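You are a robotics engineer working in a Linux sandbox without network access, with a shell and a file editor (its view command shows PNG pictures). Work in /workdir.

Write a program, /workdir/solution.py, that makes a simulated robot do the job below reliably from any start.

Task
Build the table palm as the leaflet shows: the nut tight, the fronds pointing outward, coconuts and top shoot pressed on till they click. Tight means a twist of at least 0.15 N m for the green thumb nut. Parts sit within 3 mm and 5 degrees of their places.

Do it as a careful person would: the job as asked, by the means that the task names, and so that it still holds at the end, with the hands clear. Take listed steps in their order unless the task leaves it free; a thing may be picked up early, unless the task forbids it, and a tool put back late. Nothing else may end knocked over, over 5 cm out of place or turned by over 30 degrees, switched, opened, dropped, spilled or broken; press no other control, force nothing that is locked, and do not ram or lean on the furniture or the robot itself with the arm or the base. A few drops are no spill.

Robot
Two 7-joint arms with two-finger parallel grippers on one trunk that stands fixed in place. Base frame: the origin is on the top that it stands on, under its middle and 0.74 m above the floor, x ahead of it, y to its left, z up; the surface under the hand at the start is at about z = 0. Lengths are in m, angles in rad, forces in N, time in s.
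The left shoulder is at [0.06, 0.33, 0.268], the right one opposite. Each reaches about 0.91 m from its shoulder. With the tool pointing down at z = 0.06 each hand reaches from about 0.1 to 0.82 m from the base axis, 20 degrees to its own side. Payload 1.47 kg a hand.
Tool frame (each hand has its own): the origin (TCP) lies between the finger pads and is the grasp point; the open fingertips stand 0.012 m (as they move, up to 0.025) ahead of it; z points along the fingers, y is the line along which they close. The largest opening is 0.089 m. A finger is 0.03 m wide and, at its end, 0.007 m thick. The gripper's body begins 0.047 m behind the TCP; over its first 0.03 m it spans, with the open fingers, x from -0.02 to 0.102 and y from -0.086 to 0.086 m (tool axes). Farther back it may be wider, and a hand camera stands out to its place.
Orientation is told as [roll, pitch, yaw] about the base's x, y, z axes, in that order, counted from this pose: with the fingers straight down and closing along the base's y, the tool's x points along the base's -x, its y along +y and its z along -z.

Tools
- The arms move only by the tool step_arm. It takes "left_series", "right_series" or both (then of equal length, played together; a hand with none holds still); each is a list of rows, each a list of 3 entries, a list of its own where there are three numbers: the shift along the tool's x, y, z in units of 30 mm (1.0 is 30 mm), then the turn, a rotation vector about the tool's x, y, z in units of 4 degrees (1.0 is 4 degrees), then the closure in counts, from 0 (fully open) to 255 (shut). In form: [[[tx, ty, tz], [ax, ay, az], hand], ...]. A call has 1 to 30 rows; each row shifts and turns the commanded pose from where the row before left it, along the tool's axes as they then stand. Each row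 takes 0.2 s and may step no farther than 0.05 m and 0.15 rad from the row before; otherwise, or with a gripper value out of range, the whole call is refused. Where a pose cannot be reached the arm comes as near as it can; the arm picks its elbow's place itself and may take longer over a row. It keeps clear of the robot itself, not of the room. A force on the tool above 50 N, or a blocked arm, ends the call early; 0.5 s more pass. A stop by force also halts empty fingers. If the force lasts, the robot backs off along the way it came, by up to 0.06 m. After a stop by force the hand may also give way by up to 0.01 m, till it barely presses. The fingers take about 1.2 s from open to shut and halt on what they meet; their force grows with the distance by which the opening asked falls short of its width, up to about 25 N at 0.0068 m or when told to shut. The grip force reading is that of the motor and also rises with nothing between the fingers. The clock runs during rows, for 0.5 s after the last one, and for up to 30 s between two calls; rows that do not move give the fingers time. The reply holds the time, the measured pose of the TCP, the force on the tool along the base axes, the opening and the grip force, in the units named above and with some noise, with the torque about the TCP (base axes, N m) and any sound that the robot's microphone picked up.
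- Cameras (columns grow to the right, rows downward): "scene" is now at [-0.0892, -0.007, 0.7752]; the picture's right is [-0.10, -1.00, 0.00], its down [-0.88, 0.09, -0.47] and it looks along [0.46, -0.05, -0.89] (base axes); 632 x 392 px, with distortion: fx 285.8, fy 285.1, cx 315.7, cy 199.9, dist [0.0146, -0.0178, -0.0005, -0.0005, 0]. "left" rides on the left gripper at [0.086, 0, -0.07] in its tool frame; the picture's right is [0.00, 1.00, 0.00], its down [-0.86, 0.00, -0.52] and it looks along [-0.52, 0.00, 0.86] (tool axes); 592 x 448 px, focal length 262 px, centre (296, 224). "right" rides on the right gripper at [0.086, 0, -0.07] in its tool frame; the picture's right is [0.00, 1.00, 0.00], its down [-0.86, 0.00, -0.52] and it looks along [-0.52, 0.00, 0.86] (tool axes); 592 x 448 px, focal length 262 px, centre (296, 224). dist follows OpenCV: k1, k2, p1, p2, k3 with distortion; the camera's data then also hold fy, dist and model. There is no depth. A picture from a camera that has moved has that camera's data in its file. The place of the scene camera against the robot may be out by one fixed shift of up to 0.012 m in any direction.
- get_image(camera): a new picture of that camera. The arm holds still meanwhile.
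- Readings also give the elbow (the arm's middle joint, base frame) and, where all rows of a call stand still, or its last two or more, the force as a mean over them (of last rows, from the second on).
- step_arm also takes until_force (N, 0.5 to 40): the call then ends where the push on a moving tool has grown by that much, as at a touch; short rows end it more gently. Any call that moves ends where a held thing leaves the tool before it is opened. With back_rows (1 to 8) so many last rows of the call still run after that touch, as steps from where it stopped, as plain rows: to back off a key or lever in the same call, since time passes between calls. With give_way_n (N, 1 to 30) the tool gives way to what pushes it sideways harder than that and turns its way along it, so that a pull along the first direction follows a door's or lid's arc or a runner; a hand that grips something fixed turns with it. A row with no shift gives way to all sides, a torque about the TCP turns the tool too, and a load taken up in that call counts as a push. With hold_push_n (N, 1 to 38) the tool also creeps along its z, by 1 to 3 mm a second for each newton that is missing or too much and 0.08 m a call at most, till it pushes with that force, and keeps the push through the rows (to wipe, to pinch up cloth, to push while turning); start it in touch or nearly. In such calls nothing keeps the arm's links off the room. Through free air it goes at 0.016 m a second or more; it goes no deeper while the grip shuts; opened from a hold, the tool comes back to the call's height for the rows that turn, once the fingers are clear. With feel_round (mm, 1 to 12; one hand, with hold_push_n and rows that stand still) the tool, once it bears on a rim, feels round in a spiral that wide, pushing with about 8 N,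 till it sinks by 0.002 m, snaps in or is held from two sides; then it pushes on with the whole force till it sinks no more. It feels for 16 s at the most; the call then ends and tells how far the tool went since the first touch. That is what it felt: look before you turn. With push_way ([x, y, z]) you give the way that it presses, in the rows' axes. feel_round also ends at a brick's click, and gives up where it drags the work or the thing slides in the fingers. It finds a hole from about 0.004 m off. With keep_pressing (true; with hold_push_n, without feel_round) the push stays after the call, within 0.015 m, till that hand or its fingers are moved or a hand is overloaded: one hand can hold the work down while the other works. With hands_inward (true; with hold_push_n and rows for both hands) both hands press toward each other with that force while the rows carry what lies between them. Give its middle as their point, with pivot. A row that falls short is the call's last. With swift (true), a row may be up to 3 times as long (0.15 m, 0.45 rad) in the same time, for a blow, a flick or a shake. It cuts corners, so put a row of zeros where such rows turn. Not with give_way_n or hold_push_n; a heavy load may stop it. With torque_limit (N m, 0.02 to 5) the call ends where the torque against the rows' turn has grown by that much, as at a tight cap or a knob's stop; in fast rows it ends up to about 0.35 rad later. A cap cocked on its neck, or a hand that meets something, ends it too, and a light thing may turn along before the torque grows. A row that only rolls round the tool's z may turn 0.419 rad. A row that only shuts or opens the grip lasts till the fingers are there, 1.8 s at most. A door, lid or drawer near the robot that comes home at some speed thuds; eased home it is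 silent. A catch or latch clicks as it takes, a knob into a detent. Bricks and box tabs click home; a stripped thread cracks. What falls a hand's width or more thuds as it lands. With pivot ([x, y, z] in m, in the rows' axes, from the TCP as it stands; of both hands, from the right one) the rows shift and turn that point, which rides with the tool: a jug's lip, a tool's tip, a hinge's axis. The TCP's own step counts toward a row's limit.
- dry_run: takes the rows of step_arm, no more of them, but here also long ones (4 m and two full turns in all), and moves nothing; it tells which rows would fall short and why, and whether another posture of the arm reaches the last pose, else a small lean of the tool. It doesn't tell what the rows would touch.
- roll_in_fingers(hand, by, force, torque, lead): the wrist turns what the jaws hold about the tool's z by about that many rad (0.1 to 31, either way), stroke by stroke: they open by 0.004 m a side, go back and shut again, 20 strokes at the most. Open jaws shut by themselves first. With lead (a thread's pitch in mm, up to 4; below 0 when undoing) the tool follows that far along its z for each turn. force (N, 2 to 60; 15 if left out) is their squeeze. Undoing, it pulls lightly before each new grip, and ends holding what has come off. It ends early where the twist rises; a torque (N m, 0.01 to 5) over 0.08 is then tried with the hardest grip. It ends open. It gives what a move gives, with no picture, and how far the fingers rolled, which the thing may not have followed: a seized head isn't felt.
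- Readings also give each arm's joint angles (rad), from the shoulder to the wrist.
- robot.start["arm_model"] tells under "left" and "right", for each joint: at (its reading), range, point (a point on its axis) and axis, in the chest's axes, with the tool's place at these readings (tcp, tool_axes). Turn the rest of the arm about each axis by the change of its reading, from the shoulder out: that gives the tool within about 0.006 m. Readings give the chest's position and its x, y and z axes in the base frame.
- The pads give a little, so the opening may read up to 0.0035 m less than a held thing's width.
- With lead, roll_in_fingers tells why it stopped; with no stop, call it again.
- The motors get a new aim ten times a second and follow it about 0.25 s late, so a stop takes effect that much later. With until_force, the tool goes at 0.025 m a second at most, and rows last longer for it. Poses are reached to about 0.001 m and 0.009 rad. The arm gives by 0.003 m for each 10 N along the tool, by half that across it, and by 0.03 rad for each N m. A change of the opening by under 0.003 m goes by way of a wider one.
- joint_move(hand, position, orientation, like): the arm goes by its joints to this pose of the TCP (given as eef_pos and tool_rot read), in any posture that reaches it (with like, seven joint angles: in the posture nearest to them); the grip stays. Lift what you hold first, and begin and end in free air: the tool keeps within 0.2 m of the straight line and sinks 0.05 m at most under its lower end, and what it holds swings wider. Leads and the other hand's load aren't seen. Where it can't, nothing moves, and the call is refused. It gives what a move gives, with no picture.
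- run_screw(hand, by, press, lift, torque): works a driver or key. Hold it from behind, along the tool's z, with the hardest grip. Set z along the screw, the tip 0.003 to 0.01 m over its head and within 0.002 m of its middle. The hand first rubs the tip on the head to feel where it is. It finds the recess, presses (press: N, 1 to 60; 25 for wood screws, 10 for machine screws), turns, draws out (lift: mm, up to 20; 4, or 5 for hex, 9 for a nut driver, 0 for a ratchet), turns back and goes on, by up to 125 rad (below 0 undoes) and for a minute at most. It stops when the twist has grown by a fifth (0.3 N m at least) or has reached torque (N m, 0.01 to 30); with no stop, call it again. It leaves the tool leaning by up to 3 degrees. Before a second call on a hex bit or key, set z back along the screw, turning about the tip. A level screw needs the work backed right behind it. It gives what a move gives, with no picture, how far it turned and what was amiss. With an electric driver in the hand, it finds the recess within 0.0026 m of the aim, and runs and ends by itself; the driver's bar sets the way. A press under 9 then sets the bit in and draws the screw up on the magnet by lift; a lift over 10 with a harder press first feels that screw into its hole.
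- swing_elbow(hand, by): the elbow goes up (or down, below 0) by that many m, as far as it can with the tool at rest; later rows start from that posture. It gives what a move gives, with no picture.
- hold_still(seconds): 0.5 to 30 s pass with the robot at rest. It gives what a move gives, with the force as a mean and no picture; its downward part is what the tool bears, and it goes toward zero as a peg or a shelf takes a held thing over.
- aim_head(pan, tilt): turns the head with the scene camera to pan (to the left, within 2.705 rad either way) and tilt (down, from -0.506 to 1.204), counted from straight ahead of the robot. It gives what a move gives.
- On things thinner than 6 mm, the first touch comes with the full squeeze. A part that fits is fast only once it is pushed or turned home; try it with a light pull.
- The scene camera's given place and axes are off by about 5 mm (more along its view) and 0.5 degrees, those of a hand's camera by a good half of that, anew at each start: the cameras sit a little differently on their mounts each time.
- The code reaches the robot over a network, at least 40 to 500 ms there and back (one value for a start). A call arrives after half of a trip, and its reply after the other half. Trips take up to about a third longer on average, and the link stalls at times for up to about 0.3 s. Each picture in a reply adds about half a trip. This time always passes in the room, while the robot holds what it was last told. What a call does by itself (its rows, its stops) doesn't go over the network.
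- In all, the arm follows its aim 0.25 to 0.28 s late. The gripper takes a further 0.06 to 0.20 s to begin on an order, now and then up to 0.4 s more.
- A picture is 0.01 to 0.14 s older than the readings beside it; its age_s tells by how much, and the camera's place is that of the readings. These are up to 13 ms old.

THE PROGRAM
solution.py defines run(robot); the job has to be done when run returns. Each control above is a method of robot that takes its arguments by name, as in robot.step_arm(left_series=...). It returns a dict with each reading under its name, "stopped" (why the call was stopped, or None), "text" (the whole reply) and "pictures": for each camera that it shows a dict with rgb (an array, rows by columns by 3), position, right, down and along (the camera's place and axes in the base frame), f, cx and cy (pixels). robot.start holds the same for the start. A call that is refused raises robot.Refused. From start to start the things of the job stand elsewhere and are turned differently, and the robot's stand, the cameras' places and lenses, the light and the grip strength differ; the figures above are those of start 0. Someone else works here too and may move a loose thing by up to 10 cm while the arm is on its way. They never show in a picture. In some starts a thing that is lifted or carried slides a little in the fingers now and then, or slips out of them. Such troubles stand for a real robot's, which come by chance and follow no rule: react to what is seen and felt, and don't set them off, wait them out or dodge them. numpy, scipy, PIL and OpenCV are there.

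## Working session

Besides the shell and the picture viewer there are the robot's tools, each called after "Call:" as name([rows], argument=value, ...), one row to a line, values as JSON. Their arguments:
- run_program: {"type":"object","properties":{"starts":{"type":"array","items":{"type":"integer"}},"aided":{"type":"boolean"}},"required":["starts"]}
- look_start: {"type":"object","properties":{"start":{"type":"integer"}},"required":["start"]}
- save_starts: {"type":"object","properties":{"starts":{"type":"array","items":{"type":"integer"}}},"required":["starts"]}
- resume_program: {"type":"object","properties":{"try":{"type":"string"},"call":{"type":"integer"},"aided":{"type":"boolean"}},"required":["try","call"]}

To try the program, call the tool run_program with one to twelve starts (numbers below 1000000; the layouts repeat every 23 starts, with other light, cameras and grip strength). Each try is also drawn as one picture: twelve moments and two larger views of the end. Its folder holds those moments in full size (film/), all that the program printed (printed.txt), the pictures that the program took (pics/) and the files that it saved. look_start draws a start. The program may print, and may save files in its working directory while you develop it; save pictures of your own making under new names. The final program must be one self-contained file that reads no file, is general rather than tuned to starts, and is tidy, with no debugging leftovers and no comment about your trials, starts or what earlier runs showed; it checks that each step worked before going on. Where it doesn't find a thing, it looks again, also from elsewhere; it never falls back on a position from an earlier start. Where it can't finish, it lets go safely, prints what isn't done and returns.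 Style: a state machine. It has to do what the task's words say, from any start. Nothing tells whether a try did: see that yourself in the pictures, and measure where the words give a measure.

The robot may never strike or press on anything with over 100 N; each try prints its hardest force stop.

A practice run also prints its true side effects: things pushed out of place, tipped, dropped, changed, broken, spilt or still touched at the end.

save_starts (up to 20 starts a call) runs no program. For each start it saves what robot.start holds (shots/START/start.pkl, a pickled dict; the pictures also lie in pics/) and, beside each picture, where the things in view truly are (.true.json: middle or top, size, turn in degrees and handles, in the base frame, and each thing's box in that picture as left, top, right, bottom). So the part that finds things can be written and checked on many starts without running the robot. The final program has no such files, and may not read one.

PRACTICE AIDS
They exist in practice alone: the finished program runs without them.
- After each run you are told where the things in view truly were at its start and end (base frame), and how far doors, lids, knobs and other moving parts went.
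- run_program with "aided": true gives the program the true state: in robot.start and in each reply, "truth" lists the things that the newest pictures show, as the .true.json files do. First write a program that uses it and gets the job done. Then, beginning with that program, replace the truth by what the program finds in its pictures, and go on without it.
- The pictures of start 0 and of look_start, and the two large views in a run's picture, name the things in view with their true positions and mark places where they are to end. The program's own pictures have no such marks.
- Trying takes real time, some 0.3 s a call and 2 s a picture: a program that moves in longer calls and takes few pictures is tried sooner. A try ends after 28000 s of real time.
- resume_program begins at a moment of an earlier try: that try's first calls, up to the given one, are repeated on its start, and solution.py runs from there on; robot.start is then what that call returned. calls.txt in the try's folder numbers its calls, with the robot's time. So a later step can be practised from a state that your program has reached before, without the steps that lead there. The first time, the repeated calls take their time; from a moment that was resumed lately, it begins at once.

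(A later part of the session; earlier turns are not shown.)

View /workdir/v/a.png

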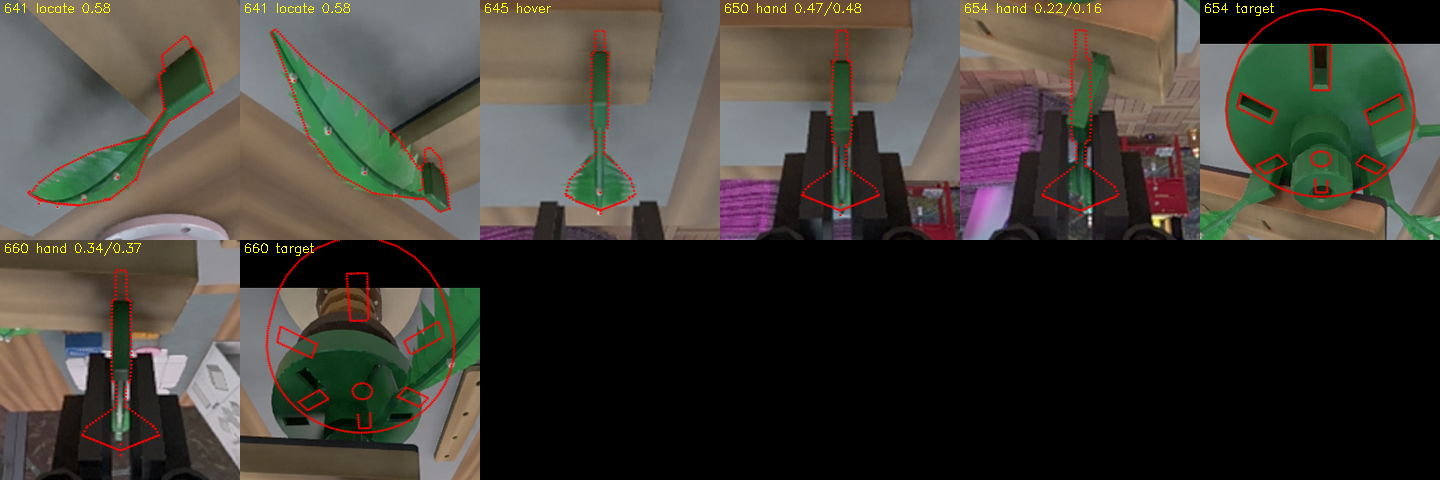

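```bash
cd /workdir/dev; wc -l src/*; ls /workdir/runs | tail -15; cat src/m_job.py
```

```text
   123 src/a_geometry.py
   236 src/b_arm.py
   185 src/c_view.py
    72 src/d_hand.py
   200 src/e_fit.py
    63 src/f_parts.py
   146 src/g_terrain.py
   274 src/h_table.py
   160 src/i_find.py
   386 src/j_plan.py
    62 src/k_hold.py
   109 src/l_palm.py
   554 src/m_job.py
  2570 total
022_start137
023_start0
023_start23
024_start120
024_start126
024_start130
025_start140
025_start141
025_start143
025_start144
025_start145
025_start148
025_start149
025_start150
025_start151


# ---------------------------------------------------------------- the job

PATIENCE = 24
HOVER = 30 * MM
PECKS = sorted(((2.0 * MM * (x + y % 2 / 2), 1.5 * MM * y) for x in range(-2, 3) for y in range(-2, 3)),
               key=lambda peck: np.hypot(peck[0], 1.3 * peck[1]))[:19]


class Job:
    """The state machine: each state is a method that gives the next one."""

    def __init__(self, robot):
        self.robot = robot
        self.arms = [Arm(robot, side) for side in ("left", "right")]
        self.table = Table(self.arms)
        self.leads, self.clues, self.surveys = [], [], 0
        self.part, self.seats, self.views, self.step = None, [], [], None
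        self.arm = self.hold = None
        self.most_built = self.fruitless = 0
        self.tight = self.inspected = False
        self.palm, self.troubles = "unsure", []

    def run(self):
        state = self.wake
        state = dev_restore(self) or state  #D
        while state:
            try:
                dev_state(self, state)  #D
                state = state()
            except Exception as trouble:
                dev_trouble(self, trouble)  #D
                self.troubles.append(f"{state.__name__}: {trouble}")
                self.fruitless += 1
                state = self.recover if self.fruitless < PATIENCE + 6 else None
        self.report()

    def report(self):
        undone = {shape.name: count - len(self.table.those("built", shape)) for shape, count in KIT.items()}
        undone = [f"{count} {name} not built in" for name, count in undone.items() if count]
        undone += ["nut not tight"] * (not self.tight)
        print(f"Not done: {', '.join(undone)}. Troubles: {self.troubles[-3:]}" if undone else "The palm is built.")

    # ---- getting about

    def use(self, arm):
        """Makes this arm the working one and parks the other."""
        self.table.park(self.table.other(arm))
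        self.arm = arm

    def travel(self, arm, goal):
        laden = self.hold and arm is self.arm
        load = carry(inverse(self.hold.pose), skin(self.part.shape.solids, 0.01)) if laden else None
        path = self.table.way_to(arm, goal, self.table.relief(), load)
        if path is None:
            raise Setback("no way there")
        if spoilt(arm.play(path, settle=2)):
            raise Setback("stopped on the way")

    def nearest_arm(self, place):
        return min(self.arms, key=lambda arm: abs(norm(place[:2] - arm.shoulder[:2]) - 0.42) - 0.1 * (arm is self.arm))

    def pictures(self, target, radius, count, arm=None, apart=60 * DEG):
        """Close pictures of a thing from different sides, by the other arm if this one can't take them."""
        arm, views = arm or self.nearest_arm(target), []
        for hand in (arm, self.table.other(arm)):
            if len(views) < count:
                self.use(hand)
                looks = self.table.views_of(hand, target, radius, 0.11 + 0.6 * radius, apart)
                views += itertools.islice(looks, count - len(views))
        return views

    # ---- finding things

    def wake(self):
        """Raises both hands and learns how their cameras sit."""
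        before = {arm: View(self.robot.start["pictures"][arm.side], arm) for arm in self.arms}
        play_together({arm: straight(arm.aim, frame([*arm.aim[:2, 3], SURVEY_HEIGHT], arm.aim[:3, :3]))
                       for arm in self.arms}, 2)
        for arm in self.arms:
            calibrate(arm, [before[arm], arm.look()])
        return self.survey

    def survey(self):
        """Scans the whole table for the parts that are lacking."""
        for arm in self.arms if self.surveys else ():
            self.table.park(arm)
        trios, unmapped = survey(self.arms, SURVEYS[self.surveys % len(SURVEYS)]), not self.table.parts
        self.surveys, self.fruitless = self.surveys + 1, self.fruitless + 2 * (not unmapped)
        self.table.forget_strangers()
        play_together({arm: arm.arc(arm.parking) for arm in self.arms})
        dev_lock()  #D
        scans = [Scan(trio) for trio in trios]
        if unmapped:
            self.table.map_clutter(scans)
        self.leads += find_parts(scans, self.table.lacking(), self.table.parts, self.table.relief())
        self.follow_leads()
        if unmapped:
            self.table.map_clutter(scans)
        return self.choose

    def follow_leads(self):
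        for part in best_of(self.leads, self.table.lacking(), self.table.parts):
            log("found", part.shape.name, round(part.score, 2), (part.middle * 1000).round(), "tilt %.0f" % (angle_between(part.pose[:3, 2], UP) / DEG))  #D
            self.leads.remove(part)
            self.table.admit(part)

    def seek(self):
        """Scans the table round the place where a part was last known to be."""
        place, lacking, scans, finds = self.clues.pop(), self.table.lacking(), [], []
        self.use(self.nearest_arm(place))
        for scan in itertools.islice(self.table.scans_of(self.arm, place), 3):
            scans.append(scan)
            finds = find_parts(scans, lacking, self.table.parts, self.table.relief())
            if sum(part.score > SURE for part in finds) >= sum(lacking.values()):
                break
        self.leads += finds
        return self.choose

    def miss(self, part, place):
        """A part is not where it should be: either it has moved, or it never was one."""
        if part.confirmed or part.score > SURE:
            self.table.parts.remove(part)
            self.clues.append(place)
        else:
            part.state = "stranger"

    def locate_palm(self):
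        """Measures where the palm stands and how its highest disc is turned."""
        top = keystone(self.table)
        target = carry(top.pose, (0, 0, ROD_TOP - 0.04)) if top.shape is BASE else top.middle
        views = self.pictures(target, 0.05, 4 if top.shape is BASE else 3, self.arm, 100 * DEG)
        if not views:
            raise Setback("no view of the palm")
        upright = shift(*top.pose[:2, 3], top.pose[2, 3] * (top.shape is not BASE)) @ turn(z=heading(top.pose[:, 0]))
        pose = disc_sighting(top.shape, upright, views)
        dev_show("palm", views, Part(top.shape, pose)); log("palm %.2f" % merit(top.shape, pose, views), (difference(pose, top.pose) * np.repeat([1000, 1 / DEG], 3)).round(1))  #D
        if merit(top.shape, pose, views) < PRESENT:
            return self.seek_palm
        move_palm(self.table, pose, 1.5 * MM)
        top.state, self.palm = "built", "measured"
        return self.choose

    def seek_palm(self):
        """Looks from well above for a palm that is not where it stood."""
        top = keystone(self.table)
        self.use(self.nearest_arm(top.middle))
        self.table.rise(self.arm)
        views = list(itertools.islice(self.table.overviews_of(self.arm, np.r_[top.pose[:2, 3], 0.14]), 3))
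        score, pose = max((search(top.shape, top.middle + way, views, 0.04, slice(1), top.pose[2, 3])
                           for way in grid((-0.07, 0, 0.07), (-0.07, 0, 0.07), (0,))), key=first)
        log("sought palm %.2f" % score, None if pose is None else (difference(pose, top.pose) * 1000).round(1))  #D
        self.palm = "unsure"
        if score > LIKELY:
            move_palm(self.table, shift(*(pose - top.pose)[:2, 3]) @ top.pose)
        else:
            self.miss(top, top.middle)
        return self.choose

    # ---- deciding

    def choose(self):
        """Picks the part that is next, or one that has to be moved out of the way first."""
        shape, self.step = shape_due(self.table), None
        built = len(self.table.those("built"))
        self.fruitless = 0 if built > self.most_built else self.fruitless + 1
        self.most_built = max(built, self.most_built)
        if built > DEV_LIMIT: return self.finish  #D
        if self.fruitless > PATIENCE or (shape is None and self.inspected):
            return self.finish
        if self.palm in ("unsure", "lost") and BASE not in self.table.lacking():
            return self.locate_palm if self.palm == "unsure" else self.seek_palm
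        if shape in (SHOOT, None) and not self.inspected:
            return self.inspect
        if self.clues:
            return self.seek
        self.follow_leads()
        loose = self.table.those("loose", shape)
        if not loose:
            return self.survey
        if shape is BASE:
            return self.locate_palm
        seats = free_seats(self.table, shape)
        if shape is FROND:
            covered = [covered_by(self.table, shape, seat) for seat in seats]
        else:
            covered = [covered_by(self.table, shape, seats[0]) if shape in (COLLAR, CROWN) else set()] * len(seats)
        options = []
        for part in loose:
            harmless = [seat for seat, parts in zip(seats, covered) if parts <= {part}]
            step = harmless and Planner(self.table, part, harmless).first_step()
            if step:
                options.append((step.cost + 0.5 * (step.arm is not self.arm) - self.urgency(part, step), part, harmless, step))
        if options:
            _, self.part, self.seats, self.step = min(options, key=first)
        else:
            self.part, self.seats = self.stumbling_block(loose, seats, set().union(*covered))
        return self.locate

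    def urgency(self, part, step):
        """Parts that lie near the palm or need several holds go first, while there is most room."""
        distance = norm(part.middle[:2] - self.table.those("built", BASE)[0].middle[:2])
        return 6 * max(1 - distance / 0.25, 0) + 5 * (step.length - 2)

    def stumbling_block(self, loose, seats, covered):
        """With no plan for any part that is due: the part to turn to instead, and its seats (none: move it away)."""
        for part in loose:
            if not part.confirmed:
                return part, seats
        neighbours = [other for other in self.table.those("loose") for part in loose
                      if 0 < norm(other.middle - part.middle) < other.shape.radius + part.shape.radius + 0.05]
        for part in [*covered, *neighbours]:
            if Planner(self.table, part).first_step():
                return part, []
        return loose[self.fruitless % len(loose)], seats

    # ---- taking a part

    def locate(self):
        part = self.part
        self.views = self.pictures(part.middle, part.shape.radius, 2, self.step and self.step.arm)
        score, pose = sighted_near(part, self.views) if self.views else (0, None)
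        log("locate %.2f survey %.2f" % (score, part.score))  #D
        dev_show("locate %.2f" % score, self.views, Part(part.shape, part.pose if pose is None else pose))  #D
        if score < (LIKELY if part.confirmed or part.score > SURE else 0.32):
            self.miss(part, part.middle)
            return self.choose
        part.pose, part.score, part.confirmed = settled(part.shape, pose, self.views), score, True
        return self.plan

    def plan(self):
        self.step = Planner(self.table, self.part, self.seats).first_step()
        if self.step is None:
            raise Setback(f"no way to take the {self.part.shape.name}")
        return self.take

    def take(self):
        part, step, arm = self.part, self.step, self.step.arm
        dev_step(self)  #D
        righting = inverse(part.pose) @ step.pose
        self.use(arm)
        arm.set_gap(step.hold.opening)
        self.travel(arm, shift(*step.way_out) @ step.tool)
        if norm(step.way_out) > 1.3 * STAND_OFF:
            arm.glide(shift(*STAND_OFF * unit(step.way_out)) @ step.tool, 0.01, settle=2, until_force=5)
        view = arm.look()
        log("hover %.2f" % merit(part.shape, part.pose, [view])); before = part.pose  #D
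        if merit(part.shape, part.pose, [view]) < max(PRESENT, 0 if part.failures else 0.48 * part.score):
            dev_show("gone", [view], part)  #D
            arm.glide(shift(*step.way_out) @ step.tool)
            raise Setback(f"the {part.shape.name} is not as it was seen")
        part.pose = settled(part.shape, part.pose, self.views + [view, view])
        dev_show("hover", [view], part); log("  refit", (difference(part.pose, before) * np.repeat([1000, 1 / DEG], 3)).round(1))  #D
        step.pose = part.pose @ righting
        self.grasp(step)
        part.state, self.hold = "held", step.hold
        watch_hold(part.shape, self.hold, arm.look())
        if spoilt(arm.move_by(step.way_out)) or not self.hold.agrees_with(arm.gap):
            raise Setback("the part did not come up")
        return self.proceed

    def grasp(self, step):
        """Closes in on the part and grips it; draws back if that fails."""
        arm, hold = step.arm, step.hold
        if arm.close_in(step.tool):
            arm.set_gap(SHUT)
            arm.play([arm.aim], settle=0)
            log("gap %.1f of %.1f" % (arm.gap * 1000, hold.width * 1000), (difference(arm.pose, step.tool) * 1000).round(1))  #D
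            if hold.agrees_with(arm.gap):
                offset = carry(inverse(arm.pose) @ step.pose, hold.centre) - carry(inverse(hold.pose), hold.centre)
                hold.pose = hold.pose @ shift(*-offset * (1, 0, 1))
                return
            dev_show("bad grip", [arm.look()], Part(self.part.shape, step.pose))  #D
            arm.set_gap(hold.opening)
        arm.glide(shift(*step.way_out) @ step.tool, 0.01)
        raise Setback("the grip failed")

    def proceed(self):
        """Decides where the held part goes next."""
        self.step = None
        if self.fruitless > PATIENCE + 2:
            return self.lower
        self.use(self.arm)
        if self.hold.failures < 2 and self.fruitless <= PATIENCE and self.palm != "lost":
            self.step = Planner(self.table, self.part, self.seats).next_step(self.arm, self.hold)
        self.step = self.step or Planner(self.table, self.part).put_down(self.arm, self.hold)
        if self.step is None:
            return self.lower
        dev_step(self)  #D
        return {"mount": self.bring, "put down": self.put_down, "hand over": self.hand_over}[self.step.kind]

    def look_at_hold(self):
        if not self.hold.agrees_with(self.arm.gap):
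            raise Setback("the part has left the fingers")
        view = self.arm.look()
        watch_hold(self.part.shape, self.hold, view)
        self.part.pose = self.arm.pose @ inverse(self.hold.pose)
        return view

    def let_go(self, state, pose):
        """Opens the fingers and draws them up, off the part."""
        arm, width = self.arm, max(self.arm.gap, self.hold.width)
        arm.set_gap(min(width + NARROW, OPEN))
        self.part.state, self.part.pose, self.hold, self.inspected = state, pose, None, False
        arm.move_by(0.012 * way_up(arm.aim), 4 * MM, settle=0)
        arm.move_by(0.028 * way_up(arm.aim), settle=2)

    # ---- changing the hold

    def put_down(self):
        self.travel(self.arm, shift(z=0.025) @ self.step.tool)
        self.look_at_hold()
        if self.arm.close_in(shift(z=2 * MM) @ self.step.tool, 3):
            self.arm.move_by(-5 * MM * UP, 1 * MM, until_force=2)
        if self.height() > 22 * MM:
            self.table.clutter[footprint(carry(self.step.pose, self.part.shape.corners))] = self.height()
            self.arm.move_by(0.02 * UP)
            raise Setback("something is in the way")
        self.let_go("loose", self.step.pose)
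        return self.choose

    def lower(self):
        """With no plan for the held part: sets it down on whatever is under it."""
        self.arm.move_by(-self.arm.aim[2, 3] * UP, 5 * MM, until_force=3)
        self.let_go("loose", self.arm.pose @ inverse(self.hold.pose))
        return self.choose

    def hand_over(self):
        part, step, giver, taker = self.part, self.step, self.arm, self.step.arm
        self.travel(giver, step.pose @ self.hold.pose)
        self.look_at_hold()
        giver.close_in(step.pose @ self.hold.pose)
        taker.set_gap(step.hold.opening)
        in_the_way = [carry(giver.pose, solid) for solid in hand_solids(giver.gap)]
        try:
            self.travel(taker, step.tool @ shift(z=-FAR_OFF))
            views = [taker.look().without(in_the_way)]
            if spoilt(taker.glide(step.tool @ shift(z=-STAND_OFF), 0.01, settle=2, until_force=5)):
                raise Setback("the hands can't meet")
            views.append(taker.look().without(in_the_way))
            expected = giver.pose @ inverse(self.hold.pose)
            step.pose = refine(part.shape, expected, views, (0.002,) * 3 + (0.04,) * 3, WIDE_REACH)
            dev_show("meet", views, Part(part.shape, step.pose)); log("meet %.2f" % merit(part.shape, step.pose, views), (difference(step.pose, expected) * np.repeat([1000, 1 / DEG], 3)).round(1))  #D
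            self.grasp(step)
        except Setback:
            if norm(taker.aim[:3, 3] - step.tool[:3, 3]) < 0.7 * FAR_OFF:
                taker.glide(step.tool @ shift(z=-FAR_OFF))
            raise
        giver.set_gap(min(self.hold.width + WIDE, OPEN))
        self.arm, self.hold = taker, step.hold
        giver.move_by(-STAND_OFF * giver.aim[:3, 2])
        giver.move_by((STAND_OFF - FAR_OFF) * giver.aim[:3, 2], 0.03)
        self.use(taker)
        self.look_at_hold()
        return self.proceed

    # ---- building a part in

    def height(self):
        """How far the held part is over the place that it goes to."""
        return (self.arm.pose @ inverse(self.hold.pose))[2, 3] - self.step.pose[2, 3]

    def sink_to(self, height, step, force, **options):
        reply = self.arm.move_by((height - self.height()) * UP, step, until_force=force, **options)
        log("  sunk", (difference(self.arm.pose @ inverse(self.hold.pose), self.step.pose) * 1000).round(1))  #D
        if not self.hold.agrees_with(self.arm.gap):
            raise Setback("the part has left the fingers")
        return reply

    def clicked(self):
        sounds = [word for word in self.arm.heard if word in ("snap", "click", "pop")]
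        return bool(sounds) and sounds[-1] != "pop"

    def bring(self):
        """Carries the part over its seat."""
        entry = entry_height(self.part.shape, self.step.pose)
        self.travel(self.arm, shift(z=entry + HOVER) @ self.step.tool)
        if self.palm_has_moved(self.look_at_hold().without(self.part.solids)):
            self.fruitless += 1
            return self.proceed
        self.arm.heard = []
        if not self.arm.close_in(shift(z=entry + 4 * MM) @ self.step.tool):
            return self.back_out
        return self.enter

    def palm_has_moved(self, view):
        """Checks that the palm stands as it did, and follows it if it has slid or turned."""
        top = keystone(self.table)
        pose = disc_sighting(top.shape, top.pose, [view])
        score, change = merit(top.shape, pose, [view]), difference(pose, top.pose)
        log("target %.2f/%.2f" % (score, merit(top.shape, top.pose, [view])), (change * np.repeat([1000, 1 / DEG], 3)).round(1)); dev_show("target", [view], Part(top.shape, pose))  #D
        if 0 < score < PRESENT and self.palm != "measured":
            self.palm, self.step = "lost", None
            raise Setback("the palm is not where it stood")
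        slid = norm(change[:2]) > 3 * MM and score > max(merit(top.shape, top.pose, [view]) + 0.2, 0.3)
        unturned = frame(pose[:3, 3], top.pose[:3, :3])
        spun = (self.part.shape in (COCONUT, FROND) and abs(change[5]) > 2 * DEG and
                hole_evidence(top.shape, pose, [view]) > max(hole_evidence(top.shape, unturned, [view]) + 0.12, 0.3))
        if slid or spun:
            motion = move_palm(self.table, pose if slid else frame(top.pose[:3, 3], pose[:3, :3]))
            self.seats = motion @ np.array(self.seats)
        self.palm = "seen"
        return slid or spun

    def enter(self):
        """Gets the part onto the rod or into its hole; while it meets the rim, tries again a little aside."""
        shape, arm = self.part.shape, self.arm
        entry = entry_height(shape, self.step.pose)
        inside, depth = entry - (2 * MM if shape is NUT else min(5 * MM, entry / 2)), max(entry - 0.012, -3 * MM)
        log("over seat", (difference(arm.pose @ inverse(self.hold.pose), self.step.pose) * 1000).round(1))  #D
        aside, rim = turn(z=heading(arm.aim[:, 1]) - 90 * DEG), -np.inf
        for number, peck in enumerate(PECKS if self.part.failures else PECKS[:7]):
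            if number:
                lifted = shift(z=max(rim, entry) + 3 * MM - self.height()) @ arm.aim
                tool = shift(*carry(aside, (*peck, 0))) @ self.step.tool
                arm.play([lifted, lifted, frame([*tool[:2, 3], lifted[2, 3]], tool[:3, :3])], settle=1)
            self.sink_to(depth, 1.5 * MM, 4)
            rim = max(rim, self.height())
            if inside < self.height() and (not number or self.height() < rim - 1 * MM):
                self.sink_to(depth, 1.5 * MM, 9)
            if self.height() <= inside:
                log("entered at peck", number, np.round(np.array(peck) * 1000, 1))  #D
                self.palm = "unsure" if number > 2 else self.palm
                return self.screw if shape is NUT else self.seat
        self.palm = "unsure"
        return self.back_out

    def seat(self):
        """Slides the part down and pushes it home."""
        shape, felt = self.part.shape, self.clicked()
        for _ in range(3):
            if self.height() > 9 * MM:
                self.sink_to(6 * MM, 5 * MM, 12, settle=0)
        for force in (4, 10):
            if not felt or self.height() > 1.2 * MM or (shape in CLICKING and not self.clicked()):
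                felt = self.sink_to(-(2 + 0.5 * force) * MM, 1 * MM, force)["stopped"] or self.clicked()
        if not felt or self.height() > 3.5 * MM:
            return self.back_out
        self.let_go("built", self.step.pose @ DROOP if shape is FROND else self.step.pose)
        return self.check

    def back_out(self):
        entry = entry_height(self.part.shape, self.step.pose)
        self.arm.move_by((entry + HOVER - self.height()) * UP, 5 * MM)
        raise Setback("the part did not go in")

    def screw(self):
        """Runs the nut down in strokes with a light grip, then tightens it slowly with the hardest."""
        arm, width = self.arm, self.hold.width
        least, most = twist_range(self.table, arm)
        self.step.kind, turned, resisting = "screw", 0.0, False
        while turned < 80 and self.hold.agrees_with(arm.gap):
            twist = arm.twist
            angle = np.clip(twist - least, 0.3, 1.0 if resisting else 7.0)
            arm.move_by(-(LEAD * angle / (2 * np.pi) + 0.5 * MM) * UP, settle=0)
            reply = arm.roll(angle, 0.04 if resisting else 0.3, torque_limit=1.5 * TIGHT if resisting else 0.1)
            turned += max(twist - arm.twist, 1.0)
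            log("  stroke %.2f turned %.1f height %.1f" % (angle, turned, self.height() * 1000))  #D
            if resisting and (reply["stopped"] or abs(reply[arm.side + "_moment"][2]) > 1.2 * TIGHT):
                self.tight = True
                self.let_go("built", self.step.pose)
                return self.check
            resisting = bool(reply["stopped"]) or (turned > 50 and not resisting)
            level = max(arm.pose[2, 3], self.step.tool[2, 3])
            arm.set_gap(width + NARROW)
            start = min(max(arm.twist, least + 1.0), most) if resisting else most
            arm.roll(arm.twist - start, 0.41, settle=2)
            arm.aim = arm.pose
            arm.close_in(tool_pose((*self.step.pose[:2, 3], level), tool_angles(arm.aim)[0]))
            arm.set_gap(SHUT if resisting else width - 4 * MM)
        raise Setback("the nut does not get tight")

    # ---- checking

    def check(self):
        """Looks whether the part is in its seat."""
        part, clicked = self.part, self.clicked()
        if not in_place(part, sighting(part, [self.arm.look()])) and not self.verify(part):
            return self.choose
        if part.shape in (COLLAR, NUT):
            self.palm = "unsure"
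        return self.press if part.shape in CLICKING and not clicked else self.choose

    def verify(self, part):
        """Takes a good look at a part that should be built in; if it isn't, it is loose again."""
        views = self.pictures(part.middle, part.shape.radius, 3, self.arm)
        pose = sighting(part, views) if views else part.pose
        if in_place(part, pose):
            return True
        if pose is None:
            self.miss(part, part.middle)
        else:
            part.state, part.pose = "loose", pose
        self.palm, self.tight = "unsure", self.tight and part.shape is not NUT
        return False

    def press(self):
        """Presses a part that has not clicked with the shut fingertips."""
        arm, pose = pressing_pose(self.table, self.part)
        self.use(arm)
        arm.set_gap(SHUT)
        self.travel(arm, shift(z=0.02) @ pose)
        arm.heard = []
        arm.close_in(shift(z=4 * MM) @ pose)
        for force in (15, 30):
            if not self.clicked():
                arm.glide(shift(z=-(4 + 0.4 * force) * MM) @ pose, 1.5 * MM, until_force=force)
        arm.glide(shift(z=0.03) @ pose, 5 * MM, settle=2)
        if not self.clicked():
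            self.part.state = "loose"
            raise Setback("no click")
        return self.choose

    def inspect(self):
        """Looks the fronds and the top shoot over."""
        views = self.pictures(self.table.those("built", NUT)[0].middle + 0.02 * UP, 0.16, 3, self.arm, 110 * DEG)
        for part in self.table.those("built", FROND) + self.table.those("built", SHOOT):
            if views and not in_place(part, sighting(part, views)):
                self.verify(part)
        self.inspected = True
        return self.choose

    # ---- setbacks and the end

    def recover(self):
        """Goes on with the part if it is still held; otherwise looks for it."""
        part, step, self.step = self.part, self.step, None
        if step:
            part.failures.append(step)
        if not self.hold:
            return self.choose
        arm = self.arm
        arm.play([arm.aim] * 2, settle=0)
        kind, place = step and step.kind, arm.pose[:3, 3]
        if self.hold.agrees_with(arm.gap) and kind != "screw":
            self.hold.failures += 1
            return self.proceed
        if kind in ("mount", "screw") and norm(place[:2] - step.tool[:2, 3]) < 0.01:
            self.let_go("built", step.pose)
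            return self.check
        self.let_go("loose", part.pose)
        self.miss(part, place)
        return self.choose

    def finish(self):
        for arm in self.arms:
            self.table.park(arm)
        return None


def run(robot):
    robot = Recorder(robot)  #D
    Job(robot).run()
```

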